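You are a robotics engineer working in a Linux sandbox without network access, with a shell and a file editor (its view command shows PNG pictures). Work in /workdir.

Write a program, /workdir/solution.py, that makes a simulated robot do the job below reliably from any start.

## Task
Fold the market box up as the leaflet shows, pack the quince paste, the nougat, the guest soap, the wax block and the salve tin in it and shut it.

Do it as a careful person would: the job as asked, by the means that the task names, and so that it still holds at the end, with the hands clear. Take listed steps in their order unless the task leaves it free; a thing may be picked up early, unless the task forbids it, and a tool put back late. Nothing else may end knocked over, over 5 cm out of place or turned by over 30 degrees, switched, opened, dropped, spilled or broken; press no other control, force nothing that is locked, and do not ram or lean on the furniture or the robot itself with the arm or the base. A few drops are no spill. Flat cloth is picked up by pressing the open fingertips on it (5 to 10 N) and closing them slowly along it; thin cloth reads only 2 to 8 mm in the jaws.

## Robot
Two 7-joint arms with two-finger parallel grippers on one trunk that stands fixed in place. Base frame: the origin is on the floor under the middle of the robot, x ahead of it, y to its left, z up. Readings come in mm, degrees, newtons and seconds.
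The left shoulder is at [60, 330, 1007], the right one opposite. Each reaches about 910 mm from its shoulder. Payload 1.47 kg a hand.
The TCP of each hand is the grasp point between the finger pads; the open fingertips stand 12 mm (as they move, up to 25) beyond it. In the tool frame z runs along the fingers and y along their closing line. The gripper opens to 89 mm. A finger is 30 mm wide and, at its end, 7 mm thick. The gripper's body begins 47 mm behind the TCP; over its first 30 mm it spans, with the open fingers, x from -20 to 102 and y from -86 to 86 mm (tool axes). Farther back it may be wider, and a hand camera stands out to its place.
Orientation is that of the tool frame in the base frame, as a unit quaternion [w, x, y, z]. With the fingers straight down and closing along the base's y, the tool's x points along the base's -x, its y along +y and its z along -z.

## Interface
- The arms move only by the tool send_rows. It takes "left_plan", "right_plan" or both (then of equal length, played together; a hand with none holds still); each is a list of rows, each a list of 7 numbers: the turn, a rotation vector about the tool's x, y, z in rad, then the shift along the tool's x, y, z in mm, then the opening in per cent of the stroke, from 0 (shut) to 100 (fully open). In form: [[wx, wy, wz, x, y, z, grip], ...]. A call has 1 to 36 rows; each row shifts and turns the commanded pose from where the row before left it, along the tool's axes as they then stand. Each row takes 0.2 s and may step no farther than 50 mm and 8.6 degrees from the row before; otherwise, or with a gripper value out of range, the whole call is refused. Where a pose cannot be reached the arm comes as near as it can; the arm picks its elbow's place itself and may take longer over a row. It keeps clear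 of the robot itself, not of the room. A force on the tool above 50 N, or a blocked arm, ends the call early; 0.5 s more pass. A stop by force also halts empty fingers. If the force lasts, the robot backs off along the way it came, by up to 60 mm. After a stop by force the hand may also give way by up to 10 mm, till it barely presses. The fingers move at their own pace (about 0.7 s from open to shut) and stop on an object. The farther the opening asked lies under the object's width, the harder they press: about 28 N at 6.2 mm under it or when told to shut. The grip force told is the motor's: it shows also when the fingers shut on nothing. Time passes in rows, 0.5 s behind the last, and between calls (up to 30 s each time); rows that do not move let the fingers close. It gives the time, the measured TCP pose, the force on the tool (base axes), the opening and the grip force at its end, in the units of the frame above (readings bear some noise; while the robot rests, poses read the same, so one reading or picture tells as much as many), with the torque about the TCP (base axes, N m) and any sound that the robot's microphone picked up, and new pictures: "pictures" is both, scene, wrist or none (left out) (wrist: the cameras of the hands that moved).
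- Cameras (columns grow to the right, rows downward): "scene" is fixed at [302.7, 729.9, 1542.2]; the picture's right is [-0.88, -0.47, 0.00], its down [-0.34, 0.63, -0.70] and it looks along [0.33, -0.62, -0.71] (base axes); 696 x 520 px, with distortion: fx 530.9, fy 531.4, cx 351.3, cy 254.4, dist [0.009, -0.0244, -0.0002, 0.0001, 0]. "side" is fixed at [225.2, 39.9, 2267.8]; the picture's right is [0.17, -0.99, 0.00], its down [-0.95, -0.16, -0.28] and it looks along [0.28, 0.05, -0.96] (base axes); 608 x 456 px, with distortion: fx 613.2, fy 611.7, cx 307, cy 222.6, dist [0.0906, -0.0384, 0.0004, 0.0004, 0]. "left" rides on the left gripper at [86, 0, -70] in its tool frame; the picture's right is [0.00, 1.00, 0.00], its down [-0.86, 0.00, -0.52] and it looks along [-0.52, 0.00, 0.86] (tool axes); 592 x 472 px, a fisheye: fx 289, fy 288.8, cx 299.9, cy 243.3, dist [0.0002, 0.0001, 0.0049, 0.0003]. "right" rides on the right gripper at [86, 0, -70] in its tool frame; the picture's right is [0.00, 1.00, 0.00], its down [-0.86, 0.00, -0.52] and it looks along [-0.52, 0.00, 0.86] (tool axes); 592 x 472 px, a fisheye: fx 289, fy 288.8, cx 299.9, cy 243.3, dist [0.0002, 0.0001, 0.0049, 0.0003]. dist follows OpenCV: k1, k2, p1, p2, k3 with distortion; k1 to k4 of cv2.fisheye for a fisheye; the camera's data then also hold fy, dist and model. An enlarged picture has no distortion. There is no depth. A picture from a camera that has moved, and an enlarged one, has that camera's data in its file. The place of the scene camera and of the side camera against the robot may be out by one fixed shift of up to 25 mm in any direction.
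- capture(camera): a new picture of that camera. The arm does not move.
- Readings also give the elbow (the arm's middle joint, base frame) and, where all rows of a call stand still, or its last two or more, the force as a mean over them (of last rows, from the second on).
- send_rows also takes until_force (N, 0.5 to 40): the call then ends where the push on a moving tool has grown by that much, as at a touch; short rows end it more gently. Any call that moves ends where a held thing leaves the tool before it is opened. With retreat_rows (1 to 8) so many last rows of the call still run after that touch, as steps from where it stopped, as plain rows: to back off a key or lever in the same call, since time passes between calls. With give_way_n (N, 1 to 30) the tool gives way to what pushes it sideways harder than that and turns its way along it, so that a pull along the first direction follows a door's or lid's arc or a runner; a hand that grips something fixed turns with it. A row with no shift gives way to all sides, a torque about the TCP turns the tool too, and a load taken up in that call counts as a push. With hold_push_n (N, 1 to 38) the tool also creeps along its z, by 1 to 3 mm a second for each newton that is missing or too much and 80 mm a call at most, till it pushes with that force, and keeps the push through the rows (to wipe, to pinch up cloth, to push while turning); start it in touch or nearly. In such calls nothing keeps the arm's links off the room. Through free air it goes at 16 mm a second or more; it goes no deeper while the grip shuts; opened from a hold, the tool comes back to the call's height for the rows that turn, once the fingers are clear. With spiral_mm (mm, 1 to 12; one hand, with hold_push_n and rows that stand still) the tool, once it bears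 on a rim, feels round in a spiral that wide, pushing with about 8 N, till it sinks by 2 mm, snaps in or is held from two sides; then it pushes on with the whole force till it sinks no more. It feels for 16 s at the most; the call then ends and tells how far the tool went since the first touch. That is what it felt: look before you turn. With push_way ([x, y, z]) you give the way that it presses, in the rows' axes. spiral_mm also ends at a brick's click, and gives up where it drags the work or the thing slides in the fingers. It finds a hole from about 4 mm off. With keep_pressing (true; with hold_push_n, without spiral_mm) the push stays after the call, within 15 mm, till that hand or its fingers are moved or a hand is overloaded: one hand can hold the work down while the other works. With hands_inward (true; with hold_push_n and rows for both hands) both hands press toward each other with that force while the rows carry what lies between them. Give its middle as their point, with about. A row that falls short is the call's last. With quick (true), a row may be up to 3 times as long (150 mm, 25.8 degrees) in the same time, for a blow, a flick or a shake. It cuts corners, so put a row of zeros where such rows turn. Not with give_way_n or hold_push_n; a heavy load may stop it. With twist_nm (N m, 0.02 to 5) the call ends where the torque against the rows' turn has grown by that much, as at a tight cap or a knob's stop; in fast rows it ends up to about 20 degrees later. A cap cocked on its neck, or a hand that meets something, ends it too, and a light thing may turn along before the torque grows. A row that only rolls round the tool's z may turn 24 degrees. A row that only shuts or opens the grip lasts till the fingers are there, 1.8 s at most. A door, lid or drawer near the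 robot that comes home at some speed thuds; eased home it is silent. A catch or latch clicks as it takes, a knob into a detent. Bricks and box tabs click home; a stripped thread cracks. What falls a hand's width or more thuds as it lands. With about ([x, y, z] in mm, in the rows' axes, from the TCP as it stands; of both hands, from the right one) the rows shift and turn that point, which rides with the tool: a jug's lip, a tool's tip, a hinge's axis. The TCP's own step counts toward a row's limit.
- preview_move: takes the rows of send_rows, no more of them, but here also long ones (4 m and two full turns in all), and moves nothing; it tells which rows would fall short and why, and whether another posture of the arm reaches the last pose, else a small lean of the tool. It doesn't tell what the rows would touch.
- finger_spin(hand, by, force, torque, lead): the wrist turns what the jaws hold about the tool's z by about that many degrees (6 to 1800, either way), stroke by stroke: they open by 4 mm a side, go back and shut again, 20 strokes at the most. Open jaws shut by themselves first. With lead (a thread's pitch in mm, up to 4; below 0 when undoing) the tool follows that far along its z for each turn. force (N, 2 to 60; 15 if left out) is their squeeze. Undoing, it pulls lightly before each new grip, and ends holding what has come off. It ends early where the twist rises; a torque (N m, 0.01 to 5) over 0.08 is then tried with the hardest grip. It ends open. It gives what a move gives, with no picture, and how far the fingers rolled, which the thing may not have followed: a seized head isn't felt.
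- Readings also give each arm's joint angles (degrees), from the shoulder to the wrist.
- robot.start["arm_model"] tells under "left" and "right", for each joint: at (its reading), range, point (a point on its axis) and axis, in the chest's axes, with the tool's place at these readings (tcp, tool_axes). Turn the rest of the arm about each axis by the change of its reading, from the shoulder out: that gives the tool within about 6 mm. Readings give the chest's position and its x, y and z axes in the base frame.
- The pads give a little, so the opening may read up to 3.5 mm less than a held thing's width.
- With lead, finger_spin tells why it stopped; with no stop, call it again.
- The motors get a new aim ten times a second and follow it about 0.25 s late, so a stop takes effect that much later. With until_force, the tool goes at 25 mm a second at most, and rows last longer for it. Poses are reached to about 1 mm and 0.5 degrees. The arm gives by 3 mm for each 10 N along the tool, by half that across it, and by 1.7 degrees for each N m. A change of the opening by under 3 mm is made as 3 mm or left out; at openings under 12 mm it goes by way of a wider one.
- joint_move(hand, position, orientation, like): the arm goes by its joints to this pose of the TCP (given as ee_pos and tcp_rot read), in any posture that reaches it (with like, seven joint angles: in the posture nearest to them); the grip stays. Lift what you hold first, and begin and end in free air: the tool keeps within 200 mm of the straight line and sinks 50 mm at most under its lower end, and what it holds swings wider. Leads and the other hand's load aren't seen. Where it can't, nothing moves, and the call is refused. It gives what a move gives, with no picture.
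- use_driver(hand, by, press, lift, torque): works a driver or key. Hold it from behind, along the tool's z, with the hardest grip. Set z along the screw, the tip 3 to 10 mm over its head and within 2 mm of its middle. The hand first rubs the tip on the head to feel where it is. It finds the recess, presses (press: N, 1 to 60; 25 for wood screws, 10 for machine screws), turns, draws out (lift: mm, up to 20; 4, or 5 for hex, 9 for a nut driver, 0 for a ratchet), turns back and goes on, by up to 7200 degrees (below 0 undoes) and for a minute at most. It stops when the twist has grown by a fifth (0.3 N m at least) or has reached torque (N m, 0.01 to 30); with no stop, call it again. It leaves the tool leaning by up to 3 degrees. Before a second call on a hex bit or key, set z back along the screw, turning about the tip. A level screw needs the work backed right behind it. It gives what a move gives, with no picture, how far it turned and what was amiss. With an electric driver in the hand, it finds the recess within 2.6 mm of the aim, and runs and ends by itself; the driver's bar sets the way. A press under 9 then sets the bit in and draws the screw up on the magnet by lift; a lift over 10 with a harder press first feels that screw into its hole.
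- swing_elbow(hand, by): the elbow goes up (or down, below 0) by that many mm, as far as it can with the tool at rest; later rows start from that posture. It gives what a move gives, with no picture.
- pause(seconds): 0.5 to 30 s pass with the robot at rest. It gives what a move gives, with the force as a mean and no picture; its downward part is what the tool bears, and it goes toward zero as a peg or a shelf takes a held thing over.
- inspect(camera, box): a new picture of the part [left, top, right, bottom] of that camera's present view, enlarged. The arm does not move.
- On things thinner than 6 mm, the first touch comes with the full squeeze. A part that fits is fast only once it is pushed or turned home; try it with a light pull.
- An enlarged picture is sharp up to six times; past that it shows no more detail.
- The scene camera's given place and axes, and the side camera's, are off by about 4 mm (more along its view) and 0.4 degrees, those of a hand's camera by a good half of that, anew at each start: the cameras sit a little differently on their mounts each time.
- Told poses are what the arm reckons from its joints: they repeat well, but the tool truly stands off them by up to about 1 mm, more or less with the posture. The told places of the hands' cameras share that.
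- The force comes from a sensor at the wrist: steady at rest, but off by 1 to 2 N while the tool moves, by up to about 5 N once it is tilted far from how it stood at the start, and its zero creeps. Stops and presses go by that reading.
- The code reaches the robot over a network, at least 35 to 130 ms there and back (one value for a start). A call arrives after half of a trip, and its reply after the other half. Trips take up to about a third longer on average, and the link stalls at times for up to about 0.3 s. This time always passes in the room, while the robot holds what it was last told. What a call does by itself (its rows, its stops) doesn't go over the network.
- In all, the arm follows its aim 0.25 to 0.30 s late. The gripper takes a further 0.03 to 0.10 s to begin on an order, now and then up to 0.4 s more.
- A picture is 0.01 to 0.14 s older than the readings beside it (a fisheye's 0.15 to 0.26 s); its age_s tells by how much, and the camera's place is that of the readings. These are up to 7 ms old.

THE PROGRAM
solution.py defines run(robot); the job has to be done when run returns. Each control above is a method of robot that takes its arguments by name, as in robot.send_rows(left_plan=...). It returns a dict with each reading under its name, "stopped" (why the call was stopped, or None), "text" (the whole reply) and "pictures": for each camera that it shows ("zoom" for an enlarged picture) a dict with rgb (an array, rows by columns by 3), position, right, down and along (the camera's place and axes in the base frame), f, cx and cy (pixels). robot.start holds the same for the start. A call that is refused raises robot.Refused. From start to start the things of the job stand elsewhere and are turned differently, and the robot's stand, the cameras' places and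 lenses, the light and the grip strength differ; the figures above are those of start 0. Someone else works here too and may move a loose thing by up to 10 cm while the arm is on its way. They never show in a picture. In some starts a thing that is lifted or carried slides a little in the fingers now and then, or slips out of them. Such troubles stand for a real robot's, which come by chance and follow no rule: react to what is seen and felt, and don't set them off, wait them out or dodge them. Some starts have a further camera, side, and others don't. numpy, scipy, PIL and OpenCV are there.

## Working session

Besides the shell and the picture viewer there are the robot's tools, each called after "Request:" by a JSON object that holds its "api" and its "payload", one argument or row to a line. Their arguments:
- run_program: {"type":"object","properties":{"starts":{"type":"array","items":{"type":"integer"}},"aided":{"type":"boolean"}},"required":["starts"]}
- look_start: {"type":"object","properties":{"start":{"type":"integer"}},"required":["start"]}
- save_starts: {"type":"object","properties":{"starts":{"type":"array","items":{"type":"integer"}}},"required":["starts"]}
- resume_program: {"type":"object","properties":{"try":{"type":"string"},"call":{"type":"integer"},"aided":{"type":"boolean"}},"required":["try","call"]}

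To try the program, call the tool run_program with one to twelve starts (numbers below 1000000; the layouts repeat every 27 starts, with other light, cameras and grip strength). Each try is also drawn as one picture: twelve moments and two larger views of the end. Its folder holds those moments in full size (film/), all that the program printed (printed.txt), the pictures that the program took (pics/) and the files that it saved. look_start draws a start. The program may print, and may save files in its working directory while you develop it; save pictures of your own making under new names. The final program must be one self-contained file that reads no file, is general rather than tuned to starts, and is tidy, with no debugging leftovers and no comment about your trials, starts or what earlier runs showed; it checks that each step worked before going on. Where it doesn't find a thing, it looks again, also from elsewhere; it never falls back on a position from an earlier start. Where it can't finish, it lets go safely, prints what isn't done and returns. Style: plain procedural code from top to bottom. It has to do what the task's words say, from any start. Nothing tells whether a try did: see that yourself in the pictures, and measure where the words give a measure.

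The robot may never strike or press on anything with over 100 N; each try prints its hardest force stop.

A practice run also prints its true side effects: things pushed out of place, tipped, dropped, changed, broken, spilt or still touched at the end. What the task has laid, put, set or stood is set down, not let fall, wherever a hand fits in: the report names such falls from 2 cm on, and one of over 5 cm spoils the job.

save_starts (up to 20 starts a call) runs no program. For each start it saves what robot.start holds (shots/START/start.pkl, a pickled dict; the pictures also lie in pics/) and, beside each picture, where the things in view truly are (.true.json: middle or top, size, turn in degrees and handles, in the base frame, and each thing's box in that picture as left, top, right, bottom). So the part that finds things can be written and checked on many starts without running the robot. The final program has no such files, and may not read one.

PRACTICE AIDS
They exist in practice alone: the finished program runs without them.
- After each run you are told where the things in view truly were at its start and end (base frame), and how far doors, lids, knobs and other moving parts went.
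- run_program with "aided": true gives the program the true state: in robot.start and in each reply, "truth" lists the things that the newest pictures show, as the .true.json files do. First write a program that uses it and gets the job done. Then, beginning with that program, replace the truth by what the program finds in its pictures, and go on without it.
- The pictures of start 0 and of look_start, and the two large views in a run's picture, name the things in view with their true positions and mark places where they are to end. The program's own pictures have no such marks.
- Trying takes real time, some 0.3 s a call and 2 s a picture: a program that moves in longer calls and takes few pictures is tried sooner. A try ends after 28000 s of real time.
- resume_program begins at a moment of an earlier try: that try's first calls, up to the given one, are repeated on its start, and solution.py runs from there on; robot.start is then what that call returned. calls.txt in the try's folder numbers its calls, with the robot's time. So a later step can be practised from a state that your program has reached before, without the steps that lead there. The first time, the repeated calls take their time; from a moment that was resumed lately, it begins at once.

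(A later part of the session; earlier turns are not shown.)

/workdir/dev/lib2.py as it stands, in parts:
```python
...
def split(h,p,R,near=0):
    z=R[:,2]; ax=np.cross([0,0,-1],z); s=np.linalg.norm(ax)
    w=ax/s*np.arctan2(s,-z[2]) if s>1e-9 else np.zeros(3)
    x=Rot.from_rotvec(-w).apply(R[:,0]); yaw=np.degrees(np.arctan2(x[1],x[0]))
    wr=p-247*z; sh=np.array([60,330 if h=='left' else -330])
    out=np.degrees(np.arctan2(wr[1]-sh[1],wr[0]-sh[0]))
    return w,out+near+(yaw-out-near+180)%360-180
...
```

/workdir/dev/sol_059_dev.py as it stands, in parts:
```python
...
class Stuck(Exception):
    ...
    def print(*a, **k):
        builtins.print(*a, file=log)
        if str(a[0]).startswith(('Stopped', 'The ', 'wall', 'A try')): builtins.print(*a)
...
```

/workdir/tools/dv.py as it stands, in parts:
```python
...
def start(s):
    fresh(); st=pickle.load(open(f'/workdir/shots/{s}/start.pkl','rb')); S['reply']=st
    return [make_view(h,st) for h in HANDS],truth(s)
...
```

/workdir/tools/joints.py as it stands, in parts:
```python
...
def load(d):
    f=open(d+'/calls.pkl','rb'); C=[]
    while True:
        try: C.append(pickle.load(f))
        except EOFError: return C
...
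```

```bash
cd /workdir && cat src/c_move.py && sed -n 1,140p src/d_goods.py
```

```text
# ---------------------------------------------------------------- moving

def call(name, **arguments):
    reply = getattr(S['robot'], name)(**arguments)
    S['reply'] = {**S['reply'], **reply}
    S['clicks'] += ''.join(re.findall(r'heard:.*', reply['text'])).count('click')
    return reply


def gap_of(hand):
    return S['reply'][hand + '_finger_gap']


def tip_at(p, R, gap=0):
    """Aim that puts the middle between the fingertips at a point of the base frame."""
    return np.asarray(p, float) - R[:, 2] * tip_ahead(gap), R, gap


def tip(p, R, gap=0):
    """The same in the box frame."""
    return tip_at(W(p), rz(S['box'][2]) @ R, gap)


def finger(p, side, R, gap):
    """Aim that puts the tip of the finger on the given side at p."""
    return tip(np.asarray(p, float) - R[:, 1] * np.sign(R[:, 1] @ side) * (gap / 2 + 3.3), R, gap)


def touch(p, normal, R):
    """Aim at which the shut fingers' rounded end touches a face at p."""
    d = -R.T @ normal
    corner = vec(11.5 * np.tanh(8 * d[0]), 6.5 * np.tanh(8 * d[1]), -4)
    return tip(p - R @ (corner + 4 * vec(d[0], 0, d[2]) / max(np.hypot(d[0], d[2]), .3)), R)


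def tip_drop(R):
    """How far the lowest corner of the shut fingertips lies under their middle."""
    return 11.5 * abs(R[2, 0]) + 4 * (np.hypot(R[2, 0], R[2, 2]) - abs(R[2, 2])) + 6.5 * abs(R[2, 1])


def here(hand, shift=(0, 0, 0), gap=None):
    """Aim at a shift, in the box's axes, from where the hand is."""
    p, R = pose(hand)
    return p + rz(S['box'][2]) @ shift, R, S['gap'][hand] if gap is None else gap


def within_reach(hand, p, R, gap):
    """An aim, drawn in toward the shoulder if the arm would be stretched."""
    arm = p - 247 * R[:, 2] - SHOULDER[hand]
    level = np.linalg.norm(arm[:2])
    return p - unit(arm * (1, 1, 0)) * max(0, level - np.sqrt(710 ** 2 - arm[2] ** 2)), R, gap


def raised(hand, height):
    """Aim above the hand, with the fingertips that high over the table."""
    p, R = pose(hand)
    return within_reach(hand, p + (0, 0, max(5, S['table'] + height - p[2] - 25 * R[2, 2])), R, S['gap'][hand])


def turn_between(a, b):
    return Rotation.from_matrix(a[1].T @ b[1]).as_rotvec()


def row(a, b):
    return [float(v) for v in (*turn_between(a, b), *(a[1].T @ (b[0] - a[0])), np.clip(b[2] / OPEN * 100, 0, 100))]


def lay_out(starts, aims, step, turn):
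    """Cut the hands' lists of aims into steps of a row each, the hands keeping pace."""
    ways = {hand: [starts[hand]] for hand in aims}
    for i in range(max(map(len, aims.values()))):
        legs = {hand: (ways[hand][-1], aims[hand][min(i, len(aims[hand]) - 1)]) for hand in aims}
        size = max(max(np.linalg.norm(b[0] - a[0]) / step, np.degrees(np.linalg.norm(turn_between(a, b))) / turn)
                   for a, b in legs.values())
        count = max(1, int(np.ceil(size - 1e-6)))
        for hand, (a, b) in legs.items():
            w = turn_between(a, b)
            ways[hand] += [(a[0] + (b[0] - a[0]) * s, a[1] @ cv2.Rodrigues(w * s)[0], b[2])
                           for s in np.arange(1, count + 1) / count]
    return ways


def go(left=None, right=None, step=45, turn=8.4, rest=0, onward=False, holding=False, short_ok=False, **options):
    """Move through aims. With onward the rows go on from the last aim, not from the pose that a load has bent."""
    aims = {h: a if isinstance(a, list) else [a] for h, a in zip(HANDS, (left, right)) if a is not None}
    aims = {h: a + a[-1:] * (max(map(len, aims.values())) - len(a) + rest) for h, a in aims.items()}
    while True:
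        starts = {h: S['aim'][h] if onward and h in S['aim'] else (*pose(h), S['gap'][h]) for h in aims}
        ways = lay_out(starts, aims, step, turn)
        total = len(next(iter(ways.values()))) - 1
        done = min(total, 36)
        reply = call('send_rows', **options,
                     **{h + '_plan': [row(a, b) for a, b in zip(way[:done], way[1:])] for h, way in ways.items()})
        stop, short = reply['stopped'] or '', 'out of reach' in reply['text']
        if stop:
            done = min(done, int(re.search(r'stopped in row (\d+)|$', reply['text']).group(1) or done))
        for hand, way in ways.items():
            S['gap'][hand], S['aim'][hand] = way[done][2], way[done]
            if stop or short:
                del S['aim'][hand]
        if 'left the tool' in stop and not holding:
            done = min(done, total - 1)
        elif stop and 'as was asked' not in stop and 'left the tool' not in stop:
            raise Stuck(stop)
        elif short and not short_ok:
            raise Stuck(re.search(r'.*out of reach.*', reply['text']).group())
        elif stop or short or done == total:
            return reply
        aims, onward = {h: way[done + 1:] for h, way in ways.items()}, True


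def outward(hand, p):
    return bearing(np.asarray(p)[:2] - SHOULDER[hand][:2])


def tilt_and_yaw(hand, aim, twist=0):
    """Split an aim's rotation into a lean and a bearing, taken on the side that the wrist's range allows."""
    p, R = aim[:2]
    axis = np.cross((0, 0, -1), R[:, 2])
    tilt = unit(axis) * np.arctan2(np.linalg.norm(axis), -R[2, 2])
    middle = outward(hand, p - 247 * R[:, 2]) + twist
    return tilt, middle + wrap(bearing(cv2.Rodrigues(-tilt)[0] @ R[:, 0]) - middle)


def fly(left=None, right=None, speed=2, **options):
    """Move through free air, turning the way round that keeps the last joint off its ends."""
    ways = {}
    for hand, aims in zip(HANDS, (left, right)):
        if aims is None:
            continue
        a = (*pose(hand), S['gap'][hand])
        tilt_a, yaw_a = tilt_and_yaw(hand, a, S['reply'][hand + '_joint angles'][6] * (1 if hand == 'left' else -1))
        ways[hand] = []
        for b in aims if isinstance(aims, list) else [aims]:
            tilt_b, yaw_b = tilt_and_yaw(hand, b)
            angle = np.hypot(yaw_b - yaw_a, np.degrees(np.linalg.norm(tilt_b - tilt_a)))
            count = max(1, int(np.ceil(max(np.linalg.norm(b[0] - a[0]) / 45, angle / 7.5) / speed)))
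            for s in np.arange(1, count + 1) / count:
                R = cv2.Rodrigues(tilt_a + (tilt_b - tilt_a) * s)[0] @ down(yaw_a + (yaw_b - yaw_a) * s)
                ways[hand].append((a[0] + (b[0] - a[0]) * s, R, b[2]))
            a, tilt_a, yaw_a = b, tilt_b, yaw_b
    if speed > 1:
        options['quick'] = True
    go(**ways, step=49 * speed, turn=8.5 * speed, **options)
    if any(np.linalg.norm(pose(hand)[0] - way[-1][0]) > 2 for hand, way in ways.items()):
        call('pause', seconds=.7)


def unwind(*hands):
    """Rows let an elbow wander and may turn a wrist over: bring them back, with the hand upright. For free air."""
    for hand in hands:
        p, R = pose(hand)
        mirror = 1 if hand == 'right' else -1
        toward, yaw = outward(hand, p - 247 * R[:, 2]), tilt_and_yaw(hand, (p, R))[1]
        natural = vec(mirror * toward - 30, 28, 30, 110, 0, 55, mirror * (toward - yaw))
        upright = np.roll(Rotation.from_matrix(down(yaw)).as_quat(), 1).tolist()
        for share in (1, .5, 1, .3, .5, 1):
            joints = vec(*S['reply'][hand + '_joint angles'])
            if abs(joints[2] - 20) < 25 and abs(joints[4]) < 100 and joints[5] > 0:
                break
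            with contextlib.suppress(S['robot'].Refused):
                call('joint_move', hand=hand, position=p.tolist(), orientation=upright,
                     like=(joints + share * (natural - joints)).tolist())


def press_down(hand, force):
    """Press on what lies under the hand, take out the sideways strain, and keep pressing till the hand is moved."""
    way = [float(v) for v in pose(hand)[1].T @ (0, 0, -1)]
    free = vec(*S['reply'][hand + '_force'])
    go(**{hand: here(hand)}, rest=2, hold_push_n=force, keep_pressing=True, push_way=way)
    p, R, gap = here(hand)
    strain = (S['reply'][hand + '_force'] - free) * (1, 1, 0)
    go(**{hand: (p + strain / 4, R, gap)}, rest=1, hold_push_n=force, keep_pressing=True, push_way=way)
    del S['aim'][hand]


def parked(hand):
    """The way to where a hand waits, beside the work."""
    return [raised(hand, 150), tip_at((430, SHOULDER[hand][1] * 1.1, S['table'] + 240), down(0))]


def look(*hands):
    """Views from the hands' cameras, once these have come to rest."""
    time.sleep(.3)
    views = []
    for hand in hands:
        call('capture', camera=hand)
        views.append(make_view(hand, S['reply']))
    return views


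def locate(views, *hinges):
    """Fit the box and the named hinges to views; nothing is changed where they don't show it about as expected."""
    before = S['box'], S['angles']
    for reaches in ((8, 4, 2.5, 2), (24, 16, 12, 8, 4, 2.5, 2)):
        S['angles'] = dict(before[1])
        if fit_box(views, PANELS, hinges, reaches) > .6:
            return True
        S['box'], S['angles'] = before
    return False


def from_above(*hands, height=250):
    """Views from well above the box."""
    middle = W((0, 80 * abs(sind(S['box'][2])), height))
    fly(**{h: [raised(h, 170), within_reach(h, *tip_at(middle + (0, 100 * s, 0), down(60 * s), S['gap'][h]))]
           for h, s in zip(HANDS, (1, -1)) if h in hands})
    unwind(*hands)
    return look(*hands)


def overview(*hands):
    """Find the box from above, even if it has been moved. Gives the views."""
    for height in (250, 310):
        views = from_above(*hands, height=height)
        before = S['box']
        if locate(views) or search_box(views) > .55:
            return views
        S['box'] = before
    raise Stuck('the box is not to be seen')


def bent(views, hinge, angle, leeway):
    """Whether the views show the box with a hinge standing at about this angle."""
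    S['angles'][hinge] = angle
    found = locate(views)
    seen = scan_hinge(views, hinge)
    if abs(seen - angle) > leeway:
        S['angles'][hinge] = seen
    return found and abs(seen - angle) <= leeway


def holds(hand):
    return S['gap'][hand] == 0 and gap_of(hand) > 1


def let_go(hand):
    """Open the hand if it grips something, and lift it over the walls."""
    if holds(hand):
        go(**{hand: here(hand, gap=min(gap_of(hand) + 30, OPEN))}, rest=1)
        if hand + ' side' in S['angles'] and S['angles'].get('inner', 0) < 80:
            S['angles'][hand + ' side'] = 70
    go(**{hand: raised(hand, 72)})


def put_down(hand):
    """Lower a good that the hand may be carrying till it bears, and ease the fingers."""
    if holds(hand) and gap_of(hand) > 25:
        p, R = pose(hand)
        go(**{hand: (vec(p[0], p[1], S['table'] + 26), R, 0)}, step=5, until_force=3, holding=True, short_ok=True)
    go(**{hand: here(hand, gap=min(gap_of(hand) + 14, OPEN))}, rest=2, short_ok=True)


def persist(what, attempt, *arguments):
    """Repeat an attempt till its own check shows that it has worked, looking afresh before each repeat."""
    for turn in range(3):
        try:
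            if turn:
                let_go('right')
                let_go('left')
                overview(*HANDS)
            if attempt(*arguments):
                return
        except Stuck as trouble:
            print('A try was broken off: %s.' % trouble)
    raise Stuck(what)


# ---------------------------------------------------------------- surveying

def survey_views():
    """Views of the whole table, from two places for each hand."""
    views = []
    for left, right, height in ((450, -400, 390), (190, -130, 360)):
        z = S['table'] + height
        fly(left=[raised('left', 150), (vec(600, left, z), down(90), OPEN)],
            right=[raised('right', 150), (vec(600, right, z), down(-90), OPEN)], speed=2.5)
        unwind(*HANDS)
        views += look(*HANDS)
    return views


def close_views():
    """Views of the table from lower down, stop by stop along it."""
    for x, y in ((520, 330), (700, 300), (600, 480), (600, 170)):
        fly(left=[raised('left', 150), tip_at((x, y, S['table'] + 280), down(0), OPEN)],
            right=[raised('right', 150), tip_at((x, 40 - y, S['table'] + 280), down(0), OPEN)])
        yield look(*HANDS)


def find_anywhere(views, names):
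    S['goods'].update(find_goods(views, names, grid(330, 1000, -600, 700, 2, HEIGHT)))


def search_goods(names):
    """Look all over the table for goods whose places are not known."""
    for views in close_views():
        find_anywhere(views, [name for name in names if name not in S['goods']])
        if all(name in S['goods'] for name in names):
            return
    raise Stuck('not found: ' + ', '.join(name for name in names if name not in S['goods']))


def survey():
    views = survey_views()
    more = close_views()
    while find_blank(views) < .7 or find_edge(views) < .12:
        views += next(more, None) or give_up("the blank or the table's edge is not to be seen")
    S['table doubt'] = 2
    S['goods'] = {}
    find_anywhere(views, GOODS)
    if len(S['goods']) < len(GOODS):
        search_goods(GOODS)
    map_table(views)


# ---------------------------------------------------------------- handling the goods

GRIP_HEIGHT = 7


def radius(name):
    return np.linalg.norm(GOODS[name]['outline'], axis=1).max()


def off_good(name, points):
    """How far points lie beside a good on the table."""
    place, flat = S['goods'][name], points[..., :2].reshape(-1, 2)
    return outside_silhouette(GOODS[name]['outline'], 0, flat, place, vec(0, 0, 1)).reshape(points.shape[:-1])


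def off_tray(points):
    """How far points lie beside the folded box and its open lid."""
    local = L(points)
    return np.max([abs(local[..., 0]) - 88, -72 - local[..., 1], local[..., 1] - 270], 0)


def in_tray(place):
    x, y, _ = L((*place[:2], 0))
    return 'back' in S['angles'] and abs(x) < 80 and abs(y) < 62


def wrist_bend(d, R):
    """How far the tool points under the forearm's line, or aside from it; d leads from the shoulder to the wrist."""
    length, level = np.linalg.norm(d, axis=-1), unit(d * (1, 1, 0))
    dip = np.arccos(np.clip((length ** 2 + 427 ** 2 - 297 ** 2) / (2 * 427 * length), -1, 1))
    slope = np.degrees(np.arcsin(d[..., 2] / length) - dip) - 21
    under, aside = level @ R[:, 2] * sind(slope) - R[2, 2] * cosd(slope), np.cross(level, R[:, 2])[..., 2]
    return np.degrees(np.arcsin(np.minimum(np.hypot(excess(under), aside), 1)) - np.arcsin(excess(-under)))


def arm_strain(hand, tips, R):
    """How far a fingertip place is out of the arm's reach, or asks for too straight a wrist."""
    d = tips - 270 * R[:, 2] - SHOULDER[hand]
    length = np.linalg.norm(d, axis=-1)
    return excess(length - 708) + excess(280 - length) + 4 * excess(14 - wrist_bend(d, R))


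def grip_rotation(a, tilt):
    return lean(a + 180, tilt) @ down(a)


def grip_point(place, tilt):
    floor = 1.8 * in_tray(place)
    return vec(*place[:2], S['table'] + floor + max(GRIP_HEIGHT, 3.5 + tip_drop(grip_rotation(0, tilt))))


def hand_crowding(name, tips, R, opening):
    """How much the fingers would meet other goods or the tray's walls, and the hand anything tall."""
    corners = [(x, s * (opening / 2 + y), 0) for x in (-16, 0, 16) for y in (0, 10) for s in (-1, 1)]
    fingers = tips[..., None, :] + corners @ R.T
    body = tips[..., None, :] + [(110, 0, -100), (-57, 0, -100), (0, 86, -100), (0, -86, -100), (-50, 0, -180)] @ R.T
    clear = np.min([np.full(tips.shape[:-1], 99.)]
                   + [off_good(n, fingers).min(-1) for n in S['goods'] if n != name], 0)
    tall = room(body).min(-1)
    if in_tray(S['goods'][name]) and tips.ndim == 1:
        clear = min(clear, ((84, 63) - abs(L(fingers)[:, :2])).min() + 3)
    elif 'back' in S['angles']:
        tall = np.minimum(tall, off_tray(body).min(-1) + 20)
    return 8 * excess(4 - clear) + .5 * excess(15 - tall)


def best_grip(name, packing):
    """The best way to grip a good where it lies: (cost, hand, bearing, tilt, width, opening)."""
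    good, place = GOODS[name], S['goods'][name]
    hand = HANDS[int(place[1] < 0)]
    choices = []
    for closing, width in good['grips'][:1 if packing else None]:
        for a in place[2] + closing + 90 + np.arange(0, 360, good['repeat']):
            twist = abs(wrap(a - outward(hand, place)))
            for tilt in (0,) if packing else (0, 10, 18, 25, 31, 37, 43):
                p, R = grip_point(place, tilt), grip_rotation(a, tilt)
                for spare in (24, 12):
                    opening = min(width + spare, OPEN)
                    cost = (10 * arm_strain(hand, p, R) + hand_crowding(name, p, R, opening)
                            + .02 * twist + 2 * max(twist - 110, 0) + .15 * tilt + .2 * (24 + width - opening))
                    choices.append((cost, hand, a, tilt, width, opening))
    return min(choices)


def can_pack(name):
    return best_grip(name, True)[0] < 30


def recheck(views, names):
    """Bring the places of goods up to date where the views show them. Gives the names of those not seen."""
```

```bash
cd /workdir && tail -n 90 src/e_fold.py; ls; ls runs 2>/dev/null | tail; wc -l solution.py
```

```text
    return finger((0, y, z), (0, -1, 1), lean(90, tilt) @ down(0), 0)


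def on_top(a, back=90):
    """The left fingertips on the middle of the lid, which is open by the angle a."""
    normal, s = vec(0, sind(a), cosd(a)), 66 + a / 12
    p = vec(0, 70.7 + 50.4 * cosd(back) - s * cosd(a), .9 + 50.4 * sind(back) + s * sind(a))
    return touch(p + .9 * normal, normal, lean(90, np.interp(a, [20, 90], [44, 52])) @ down(0))


def flank(y, z, tilt):
    """The narrow side of the right fingers facing the box's front at (y, z)."""
    R = lean(-90, tilt) @ down(-90)
    return tip(vec(0, y, z) + R[:, 0] * 15.5, R, 40)


def lid_down():
    """Push the back wall up and the lid over, while the right fingers steady the box and then steer the flap in."""
    fly(right=[raised('right', 90), flank(-95, 90, 35)], left=[raised('left', 190), behind(290, 190, 60)])
    go(right=[flank(-85, 40, 35), flank(-68, 40, 35)], left=[behind(270, 75, 60), behind(210, 62, 60)])
    go(left=[behind(73.7 + 160 * cosd(a), 160 * sind(a), np.interp(a, [30, 88], [60, 52])) for a in range(30, 89, 8)]
       + [on_top(90)])
    go(left=[on_top(a) for a in (80, 70, 60, 50)] + [on_top(40, 89), on_top(30, 87), on_top(22, 86)])
    go(right=[flank(-80, 38, 35), flank(-100, 38, 35), flank(-110, 75, 8)])
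    S['angles'].update(back=90, lid=66)
    locate(look('right'), 'lid', 'flap')
    go(right=[flank(-88, 75, 8), flank(-82, 68, 8), flank(-70, 61, 6), flank(-58, 58, 4)], step=10)
    go(left=[on_top(a, 86) for a in (17, 12, 9)],
       right=[flank(-58, 57, 4), flank(-58, 56, 4), flank(-60, 56, 4)], step=5)
    go(right=[flank(-75, 58, 10), flank(-110, 80, 20)])
    go(left=[on_top(4, 87), on_top(1, 89), on_top(-1.5)], step=5)
    go(left=[here('left', (0, 5, 25)), here('left', (0, 60, 80))])
    S['angles'].update(back=89, flap=87)
    return bent(look(*HANDS), 'lid', 92, 7)


def shut_lid():
    """One try at shutting the lid. A lid that has not caught springs back, and is looked for that way."""
    try:
        return lid_down()
    finally:
        S['angles'].update(back=46, lid=32, flap=50)


def shut_box():
    y = S['box'][1]
    poses = [(edge_x(y) + 75, y, -70), (edge_x(0) + 90, 0, -35), (edge_x(-20) + 115, -20, 0)]
    persist('the box could not be turned for shutting', carry_box, poses)
    persist('the lid does not stay shut', shut_lid)


# ---------------------------------------------------------------- the job

STEPS = [('finding the things', survey),
         ("bringing the blank to the table's edge", bring_blank),
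         ('folding up the side walls', fold_sides),
         ('folding in the ears', fold_ears),
         ('folding and locking the front wall', fold_front),
         ('folding up the back wall', fold_back),
         ("folding the lid's flap", fold_flap),
         ("folding the lid's wings", fold_wings),
         ('setting the box back on the table', set_for_packing),
         ('packing the goods', pack_goods),
         ('shutting the box', shut_box)]


def withdraw():
    """Let go of everything and lift the hands clear."""
    for hand in HANDS:
        try:
            put_down(hand)
            fly(**{hand: parked(hand)}, speed=1)
        except (Stuck, S['robot'].Refused) as trouble:
            print('The %s hand could not be lifted clear: %s' % (hand, trouble))


def run(robot):
    S.clear()
    S.update({'robot': robot, 'reply': dict(robot.start), 'aim': {}, 'angles': {}, 'table': 740., 'table doubt': 15,
              'gap': {hand: robot.start[hand + '_finger_gap'] for hand in HANDS},
              'mount': {hand: np.zeros(6) for hand in HANDS}, 'box': np.zeros(3), 'clicks': 0})
    for i, (_, step) in enumerate(STEPS):
        try:
            step()
        except Exception as trouble:
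            print('Stopped: %s. Not done: %s.' % (trouble, ', '.join(what for what, _ in STEPS[i:])))
            break
    else:
        print('The box is folded, packed and shut.')
    withdraw()
bak
dev
pics
runs
shots
solution.py
src
start0
tools
view
073_start164
073_start167
073_start169
073_start170
073_start175
073_start176
073_start180
073_start182
073_start187
073_start188
1873 solution.py
```

```bash
cd /workdir && cat runs/073_start163/calls.txt | cut -c1-600; cat runs/073_start163/printed.txt; ls shots | head -60; python3 - <<'E'
import pickle,glob
for f in sorted(glob.glob('shots/*/start.pkl'), key=lambda s:int(s.split('/')[1])):
    d=pickle.load(open(f,'rb'))
    print(f.split('/')[1], d['left_ee_pos'], d['left_joint angles'], d['right_ee_pos'], d['right_joint angles'])
print(d['arm_model']['left'])
E
```

```text
1 4.8 s send_rows
2 6.0 s send_rows
3 11.6 s send_rows
4 12.8 s send_rows
5 16.2 s send_rows
Stopped: left hand out of reach, approached as far as the arm can: row 20 (row 20: joint 7 at its end (1 is at the shoulder); short by 0.0 mm and 5.0 degrees). Not done: finding the things, bringing the blank to the table's edge, folding up the side walls, folding in the ears, folding and locking the front wall, folding up the back wall, folding the lid's flap, folding the lid's wings, setting the box back on the table, packing the goods, shutting the box.
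0
1
10
11
12
13
14
15
16
17
18
19
2
20
21
22
23
24
25
26
27
28
29
3
30
31
32
33
34
35
36
37
38
39
4
5
6
7
8
9
0 [438.0, 151.8, 1032.8] [39.9, -12.2, -13.3, 118.7, -2.9, 73.1, -152.2] [449.6, -669.5, 1021.6] [-26.9, 7.7, -15.2, 99.0, 2.1, 73.5, 137.5]
1 [464.5, 329.9, 1034.9] [70.9, -31.3, -56.9, 119.4, -26.3, 80.2, -157.0] [445.1, -126.6, 998.9] [41.9, -7.8, -13.3, 119.9, -2.0, 67.7, -150.6]
2 [468.9, 311.7, 1044.0] [71.1, -28.0, -55.8, 117.4, -23.3, 80.1, -157.0] [439.4, -147.4, 1032.0] [83.3, -18.7, -50.4, 117.7, -14.8, 74.9, -141.6]
3 [428.9, 173.5, 1031.3] [72.0, -21.2, -42.1, 121.6, -14.6, 75.0, -144.2] [448.4, -114.7, 1012.2] [32.5, -6.3, -3.3, 116.4, -0.4, 69.9, -150.6]
4 [418.2, 197.6, 1018.7] [38.3, -19.3, -15.7, 127.0, -5.4, 71.7, -154.9] [425.8, -180.5, 1024.1] [81.8, -27.0, -49.6, 123.2, -20.8, 76.0, -139.3]
5 [479.9, 155.6, 972.6] [18.3, -3.0, 4.2, 119.4, 0.3, 63.5, -157.6] [404.4, -223.5, 1081.2] [78.9, -36.2, -44.2, 119.2, -24.3, 88.7, -138.6]
6 [449.1, 232.4, 1062.6] [67.6, -22.7, -44.2, 116.5, -15.8, 80.6, -151.6] [373.5, -579.0, 1079.8] [-49.1, -15.4, 9.1, 114.1, 2.4, 81.1, 139.3]
7 [483.5, 226.7, 976.4] [93.8, -25.4, -71.0, 121.6, -25.7, 69.3, -145.7] [600.2, -283.8, 975.9] [-55.9, 41.0, 81.9, 96.0, -41.2, 80.2, -148.0]
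8 [393.2, 244.0, 1083.0] [86.3, -46.8, -46.2, 120.5, -31.9, 95.0, -132.4] [638.4, -182.6, 972.3] [-20.0, 32.7, 47.2, 81.9, -23.9, 75.9, -151.5]
9 [406.8, 220.6, 1075.1] [36.9, -23.4, -15.5, 121.2, -6.2, 81.4, -156.5] [451.0, -666.6, 997.5] [-37.5, 7.9, -3.5, 102.4, 0.5, 69.8, 138.9]
10 [440.2, 141.3, 1002.0] [40.0, -10.1, -12.7, 121.7, -2.4, 68.1, -151.7] [470.2, -349.4, 1051.5] [-60.2, -21.8, 48.5, 116.5, 16.4, 78.8, 162.9]
11 [635.1, 204.1, 976.5] [-2.7, 24.1, 19.2, 84.9, -8.1, 72.4, -162.7] [369.1, -278.7, 1080.6] [72.7, -48.0, -39.7, 125.4, -28.5, 94.6, -138.6]
12 [427.9, 176.0, 1001.2] [38.8, -15.3, -14.6, 126.6, -4.1, 68.3, -153.8] [444.8, -128.0, 1024.8] [47.0, -8.9, -18.0, 116.5, -2.9, 71.9, -149.9]
13 [508.3, 425.4, 1023.1] [-36.0, -4.3, 23.1, 112.1, 1.8, 71.8, 166.5] [383.5, -79.9, 1067.3] [43.3, -13.7, -4.9, 114.8, -1.2, 78.9, -141.2]
14 [354.2, 602.0, 1017.1] [-39.2, -14.9, -3.2, 124.1, -0.9, 70.7, 138.0] [352.5, -604.0, 1068.7] [-40.4, -15.2, -2.3, 116.0, -0.6, 79.2, 137.4]
15 [467.3, 178.0, 973.1] [39.3, -7.1, -18.1, 123.4, -2.5, 63.4, -157.6] [433.0, -163.1, 1005.4] [82.9, -22.2, -51.4, 123.6, -18.1, 71.6, -140.4]
16 [579.0, 230.4, 978.0] [-22.7, 13.2, 37.2, 101.7, -8.6, 67.9, -163.1] [498.9, -231.3, 992.9] [76.1, -9.9, -60.0, 117.8, -9.3, 67.4, -159.9]
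17 [440.6, 142.9, 1010.6] [40.0, -10.5, -12.8, 120.7, -2.5, 69.6, -151.7] [345.4, -610.9, 1074.8] [-53.7, -15.4, 7.9, 115.1, 2.1, 80.2, 133.5]
18 [450.9, 104.2, 1038.0] [28.3, -5.4, 1.6, 111.2, 0.2, 74.2, -150.1] [419.2, -196.2, 1020.6] [80.4, -30.6, -49.0, 125.6, -23.2, 76.7, -138.6]
19 [446.2, 124.4, 1030.3] [40.8, -8.1, -11.9, 115.1, -1.7, 72.9, -150.4] [336.2, -620.3, 973.7] [-43.0, -13.3, -3.2, 129.9, -0.8, 63.4, 134.2]
20 [476.0, 635.9, 985.5] [4.1, 11.1, -43.8, 103.8, 8.2, 68.3, 137.7] [319.6, -634.9, 1071.1] [-45.7, -15.3, -3.3, 115.6, -0.9, 79.6, 131.2]
21 [431.8, 166.5, 1071.8] [39.5, -14.6, -13.7, 114.5, -3.5, 79.8, -153.1] [439.4, -267.3, 1002.2] [82.6, -40.0, -57.8, 126.9, -33.7, 79.2, -140.9]
22 [448.9, 113.4, 1051.5] [32.0, -6.7, -2.7, 110.4, -0.3, 76.2, -150.6] [399.9, -234.1, 1081.8] [77.0, -38.0, -43.1, 120.4, -24.9, 89.2, -139.1]
23 [412.2, 209.8, 1074.7] [37.4, -21.5, -15.1, 119.7, -5.5, 81.2, -155.8] [618.9, -231.5, 986.6] [-29.9, 25.9, 50.3, 89.4, -20.4, 74.3, -156.8]
24 [449.4, 110.7, 994.7] [26.8, -5.3, 2.5, 118.3, 0.2, 67.0, -150.8] [464.0, -290.7, 1024.5] [68.0, -25.5, -52.6, 121.3, -20.6, 75.7, -156.4]
25 [389.0, 249.7, 1081.7] [60.0, -34.3, -33.3, 123.0, -18.0, 87.0, -147.6] [439.9, -145.6, 994.4] [83.4, -17.1, -52.1, 122.8, -14.5, 68.5, -142.0]
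26 [443.1, 133.9, 997.0] [40.2, -8.8, -12.3, 121.2, -2.0, 67.3, -151.2] [411.8, -212.8, 1081.0] [79.0, -33.3, -44.6, 117.9, -22.8, 87.3, -139.4]
27 [370.0, 128.7, 1081.4] [61.1, -23.2, -22.4, 119.0, -8.7, 82.7, -138.5] [449.9, -668.1, 976.5] [-37.4, 8.5, -3.8, 105.1, 0.6, 66.4, 138.6]
28 [418.4, 198.3, 1022.9] [38.3, -19.5, -15.8, 126.6, -5.5, 72.3, -154.9] [444.1, -129.8, 994.1] [46.9, -8.3, -18.4, 121.0, -2.8, 66.9, -150.1]
29 [447.8, 291.7, 1045.8] [69.9, -31.2, -50.7, 120.6, -24.1, 81.3, -152.5] [428.2, -175.8, 1036.4] [82.1, -25.8, -49.2, 120.7, -19.7, 77.5, -139.7]
30 [416.1, 203.9, 1044.3] [38.2, -20.6, -15.8, 124.0, -5.6, 75.9, -155.2] [421.9, -189.2, 1071.5] [81.9, -29.0, -47.2, 116.8, -21.0, 84.2, -139.3]
31 [565.0, 232.6, 991.1] [122.3, -39.6, -90.6, 101.1, -40.2, 81.1, -141.0] [352.4, -603.6, 1079.2] [-52.7, -15.4, 8.2, 114.3, 2.2, 80.9, 134.9]
32 [431.9, 166.8, 1072.2] [39.5, -14.6, -13.7, 114.4, -3.5, 79.8, -153.1] [412.7, -209.7, 1068.0] [79.4, -33.1, -45.6, 119.8, -23.1, 85.1, -139.0]
33 [485.1, 287.4, 982.3] [77.8, -22.6, -64.3, 123.0, -21.8, 68.7, -156.5] [447.1, -119.2, 1046.1] [40.0, -7.7, -10.7, 112.1, -1.5, 75.3, -150.2]
34 [435.2, 157.7, 1056.7] [40.1, -13.4, -13.7, 115.8, -3.2, 77.2, -152.5] [428.7, -174.0, 1000.3] [82.4, -24.8, -51.4, 125.7, -20.2, 71.5, -139.7]
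35 [470.2, 253.6, 1018.6] [86.4, -31.2, -62.2, 119.4, -28.0, 77.8, -145.6] [450.3, -106.7, 1038.8] [28.9, -5.7, 0.9, 111.5, 0.1, 74.3, -150.3]
36 [421.5, 190.9, 1048.7] [38.8, -18.5, -15.2, 121.5, -4.9, 76.5, -154.5] [451.0, -666.9, 1037.3] [-13.0, 8.3, -30.1, 96.6, 4.3, 76.2, 136.2]
37 [439.2, 148.0, 1017.7] [39.9, -11.3, -13.1, 120.3, -2.7, 70.7, -151.8] [418.5, -290.2, 1012.2] [66.9, -37.2, -47.9, 130.2, -27.3, 78.1, -148.4]
38 [444.7, 127.3, 994.5] [40.4, -7.7, -12.0, 120.6, -1.7, 66.9, -150.9] [366.7, -281.4, 1075.4] [71.3, -48.4, -39.3, 126.8, -28.4, 93.9, -139.3]
39 [366.5, 137.8, 1075.9] [61.3, -25.1, -23.0, 121.1, -9.6, 82.3, -138.5] [449.2, -111.2, 971.6] [25.2, -4.5, 4.0, 121.2, 0.3, 63.3, -150.9]
{'at': [61.3, -25.09, -23.01, 121.12, -9.63, 82.31, -138.45], 'range': [[-175.0, 175.0], [-116.0, 118.0], [-175.0, 175.0], [-3.0, 181.0], [-175.0, 175.0], [-95.0, 178.0], [-175.0, 175.0]], 'point': [[60.0, 330.0, 0.0], [60.0, 330.0, 0.0], [0.3, 439.0, 265.4], [39.3, 410.4, 285.8], [309.6, 188.2, 315.7], [309.6, 188.2, 315.7], [366.5, 137.8, 218.7]], 'axis': [[0.0, 0.0, -1.0], [0.8771, 0.4803, 0.0], [0.2037, -0.3719, -0.9056], [0.6373, 0.7526, -0.1658], [-0.7416, 0.6574, 0.1339], [0.6634, 0.7483, -0.0001], [0.0001, 0.0, 1.0]], 'slides': [False, False, False, False, False, False, False], 'tcp': [366.4, 137.8, 68.9], 'tool_axes': [[-1.0, 0.0001, 0.0001], [0.0001, 1.0, 0.0], [-0.0001, 0.0, -1.0]]}
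```

Request:
{"api": "save_starts", "payload": {
  "starts": [163,1,28,55,82,109,136]
}}

```text
shots/163: start.pkl, pics/000_scene.true.json, pics/000_right.true.json, pics/000_left.true.json, pics/000_side.true.json
shots/1: start.pkl, pics/000_scene.true.json, pics/000_right.true.json, pics/000_left.true.json, pics/000_side.true.json
shots/28: start.pkl, pics/000_scene.true.json, pics/000_right.true.json, pics/000_left.true.json, pics/000_side.true.json
shots/55: start.pkl, pics/000_scene.true.json, pics/000_right.true.json, pics/000_left.true.json, pics/000_side.true.json
shots/82: start.pkl, pics/000_scene.true.json, pics/000_right.true.json, pics/000_left.true.json, pics/000_side.true.json
shots/109: start.pkl, pics/000_scene.true.json, pics/000_right.true.json, pics/000_left.true.json, pics/000_side.true.json
shots/136: start.pkl, pics/000_scene.true.json, pics/000_right.true.json, pics/000_left.true.json, pics/000_side.true.json
```

```bash
cd /workdir && python3 - <<'E'
import pickle,glob
for n in (163,1,28,55,82,109,136):
    d=pickle.load(open(f'shots/{n}/start.pkl','rb'))
    print(n, d['left_ee_pos'], d['left_joint angles'], d['right_ee_pos'], d['right_joint angles'])
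E
ls runs/073_start163 runs/073_start163/*; grep -n "def fly" -A3 solution.py; grep -n "fly(" src/*.py | wc -l; cat tools/build.sh
```

```text
163 [565.0, 349.6, 1035.3] [108.8, -46.3, -80.9, 96.5, -45.6, 91.9, -150.2] [379.5, -96.7, 1060.2] [49.4, -16.6, -11.4, 118.3, -3.3, 78.0, -140.8]
1 [464.5, 329.9, 1034.9] [70.9, -31.3, -56.9, 119.4, -26.3, 80.2, -157.0] [445.1, -126.6, 998.9] [41.9, -7.8, -13.3, 119.9, -2.0, 67.7, -150.6]
28 [418.4, 198.3, 1022.9] [38.3, -19.5, -15.8, 126.6, -5.5, 72.3, -154.9] [444.1, -129.8, 994.1] [46.9, -8.3, -18.4, 121.0, -2.8, 66.9, -150.1]
55 [408.7, 217.4, 1080.8] [52.7, -25.1, -27.3, 119.4, -11.3, 83.4, -151.0] [465.9, -150.9, 981.9] [109.6, -29.0, -74.3, 119.0, -29.4, 72.0, -132.7]
82 [382.4, 261.3, 1071.2] [34.1, -30.6, -16.5, 126.8, -8.5, 82.9, -159.3] [434.5, -158.9, 1010.6] [83.1, -21.3, -51.2, 122.4, -17.3, 72.2, -140.7]
109 [421.6, 267.0, 1055.2] [71.8, -35.8, -46.4, 122.6, -25.2, 84.4, -146.0] [455.9, -83.3, 1021.9] [27.7, -2.3, 4.1, 110.5, 0.2, 71.7, -148.2]
136 [479.8, 233.5, 973.9] [91.9, -26.6, -69.7, 122.8, -26.7, 69.3, -145.6] [441.4, -137.8, 1017.2] [57.3, -11.0, -28.1, 118.9, -5.5, 71.0, -148.6]
runs/073_start163/calls.txt
runs/073_start163/film.png
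runs/073_start163/printed.txt
runs/073_start163/solution.py

runs/073_start163:
calls.txt
film
film.png
pics
printed.txt
solution.py

runs/073_start163/film:
00_0s.png
01_0s.png
02_6s.png
03_6s.png
04_6s.png
05_6s.png
06_12s.png
07_12s.png
08_12s.png
09_12s.png
10_16s.png
11_16s.png

runs/073_start163/pics:
000_left.json
000_left.png
000_right.json
000_right.png
000_scene.json
000_scene.png
000_side.json
000_side.png
751:def fly(left=None, right=None, speed=2, **options):
752-    """Move through free air, turning the way round that keeps the last joint off its ends."""
753-    ways = {}
754-    for hand, aims in zip(HANDS, (left, right)):
26
#!/bin/bash
# build.sh [dev settings] [experiment file]  (no argument: final program)
cd /workdir; cat src/[a-e]_*.py > solution.py
if [ -n "$1" ]; then cat dev/shim.py $2 >> solution.py; printf "SCENE=CHEAT=False; LAST=99; FROM=''; EXP=None\n$1\n" >> solution.py; fi
python3 -m py_compile solution.py && rm -rf __pycache__
```

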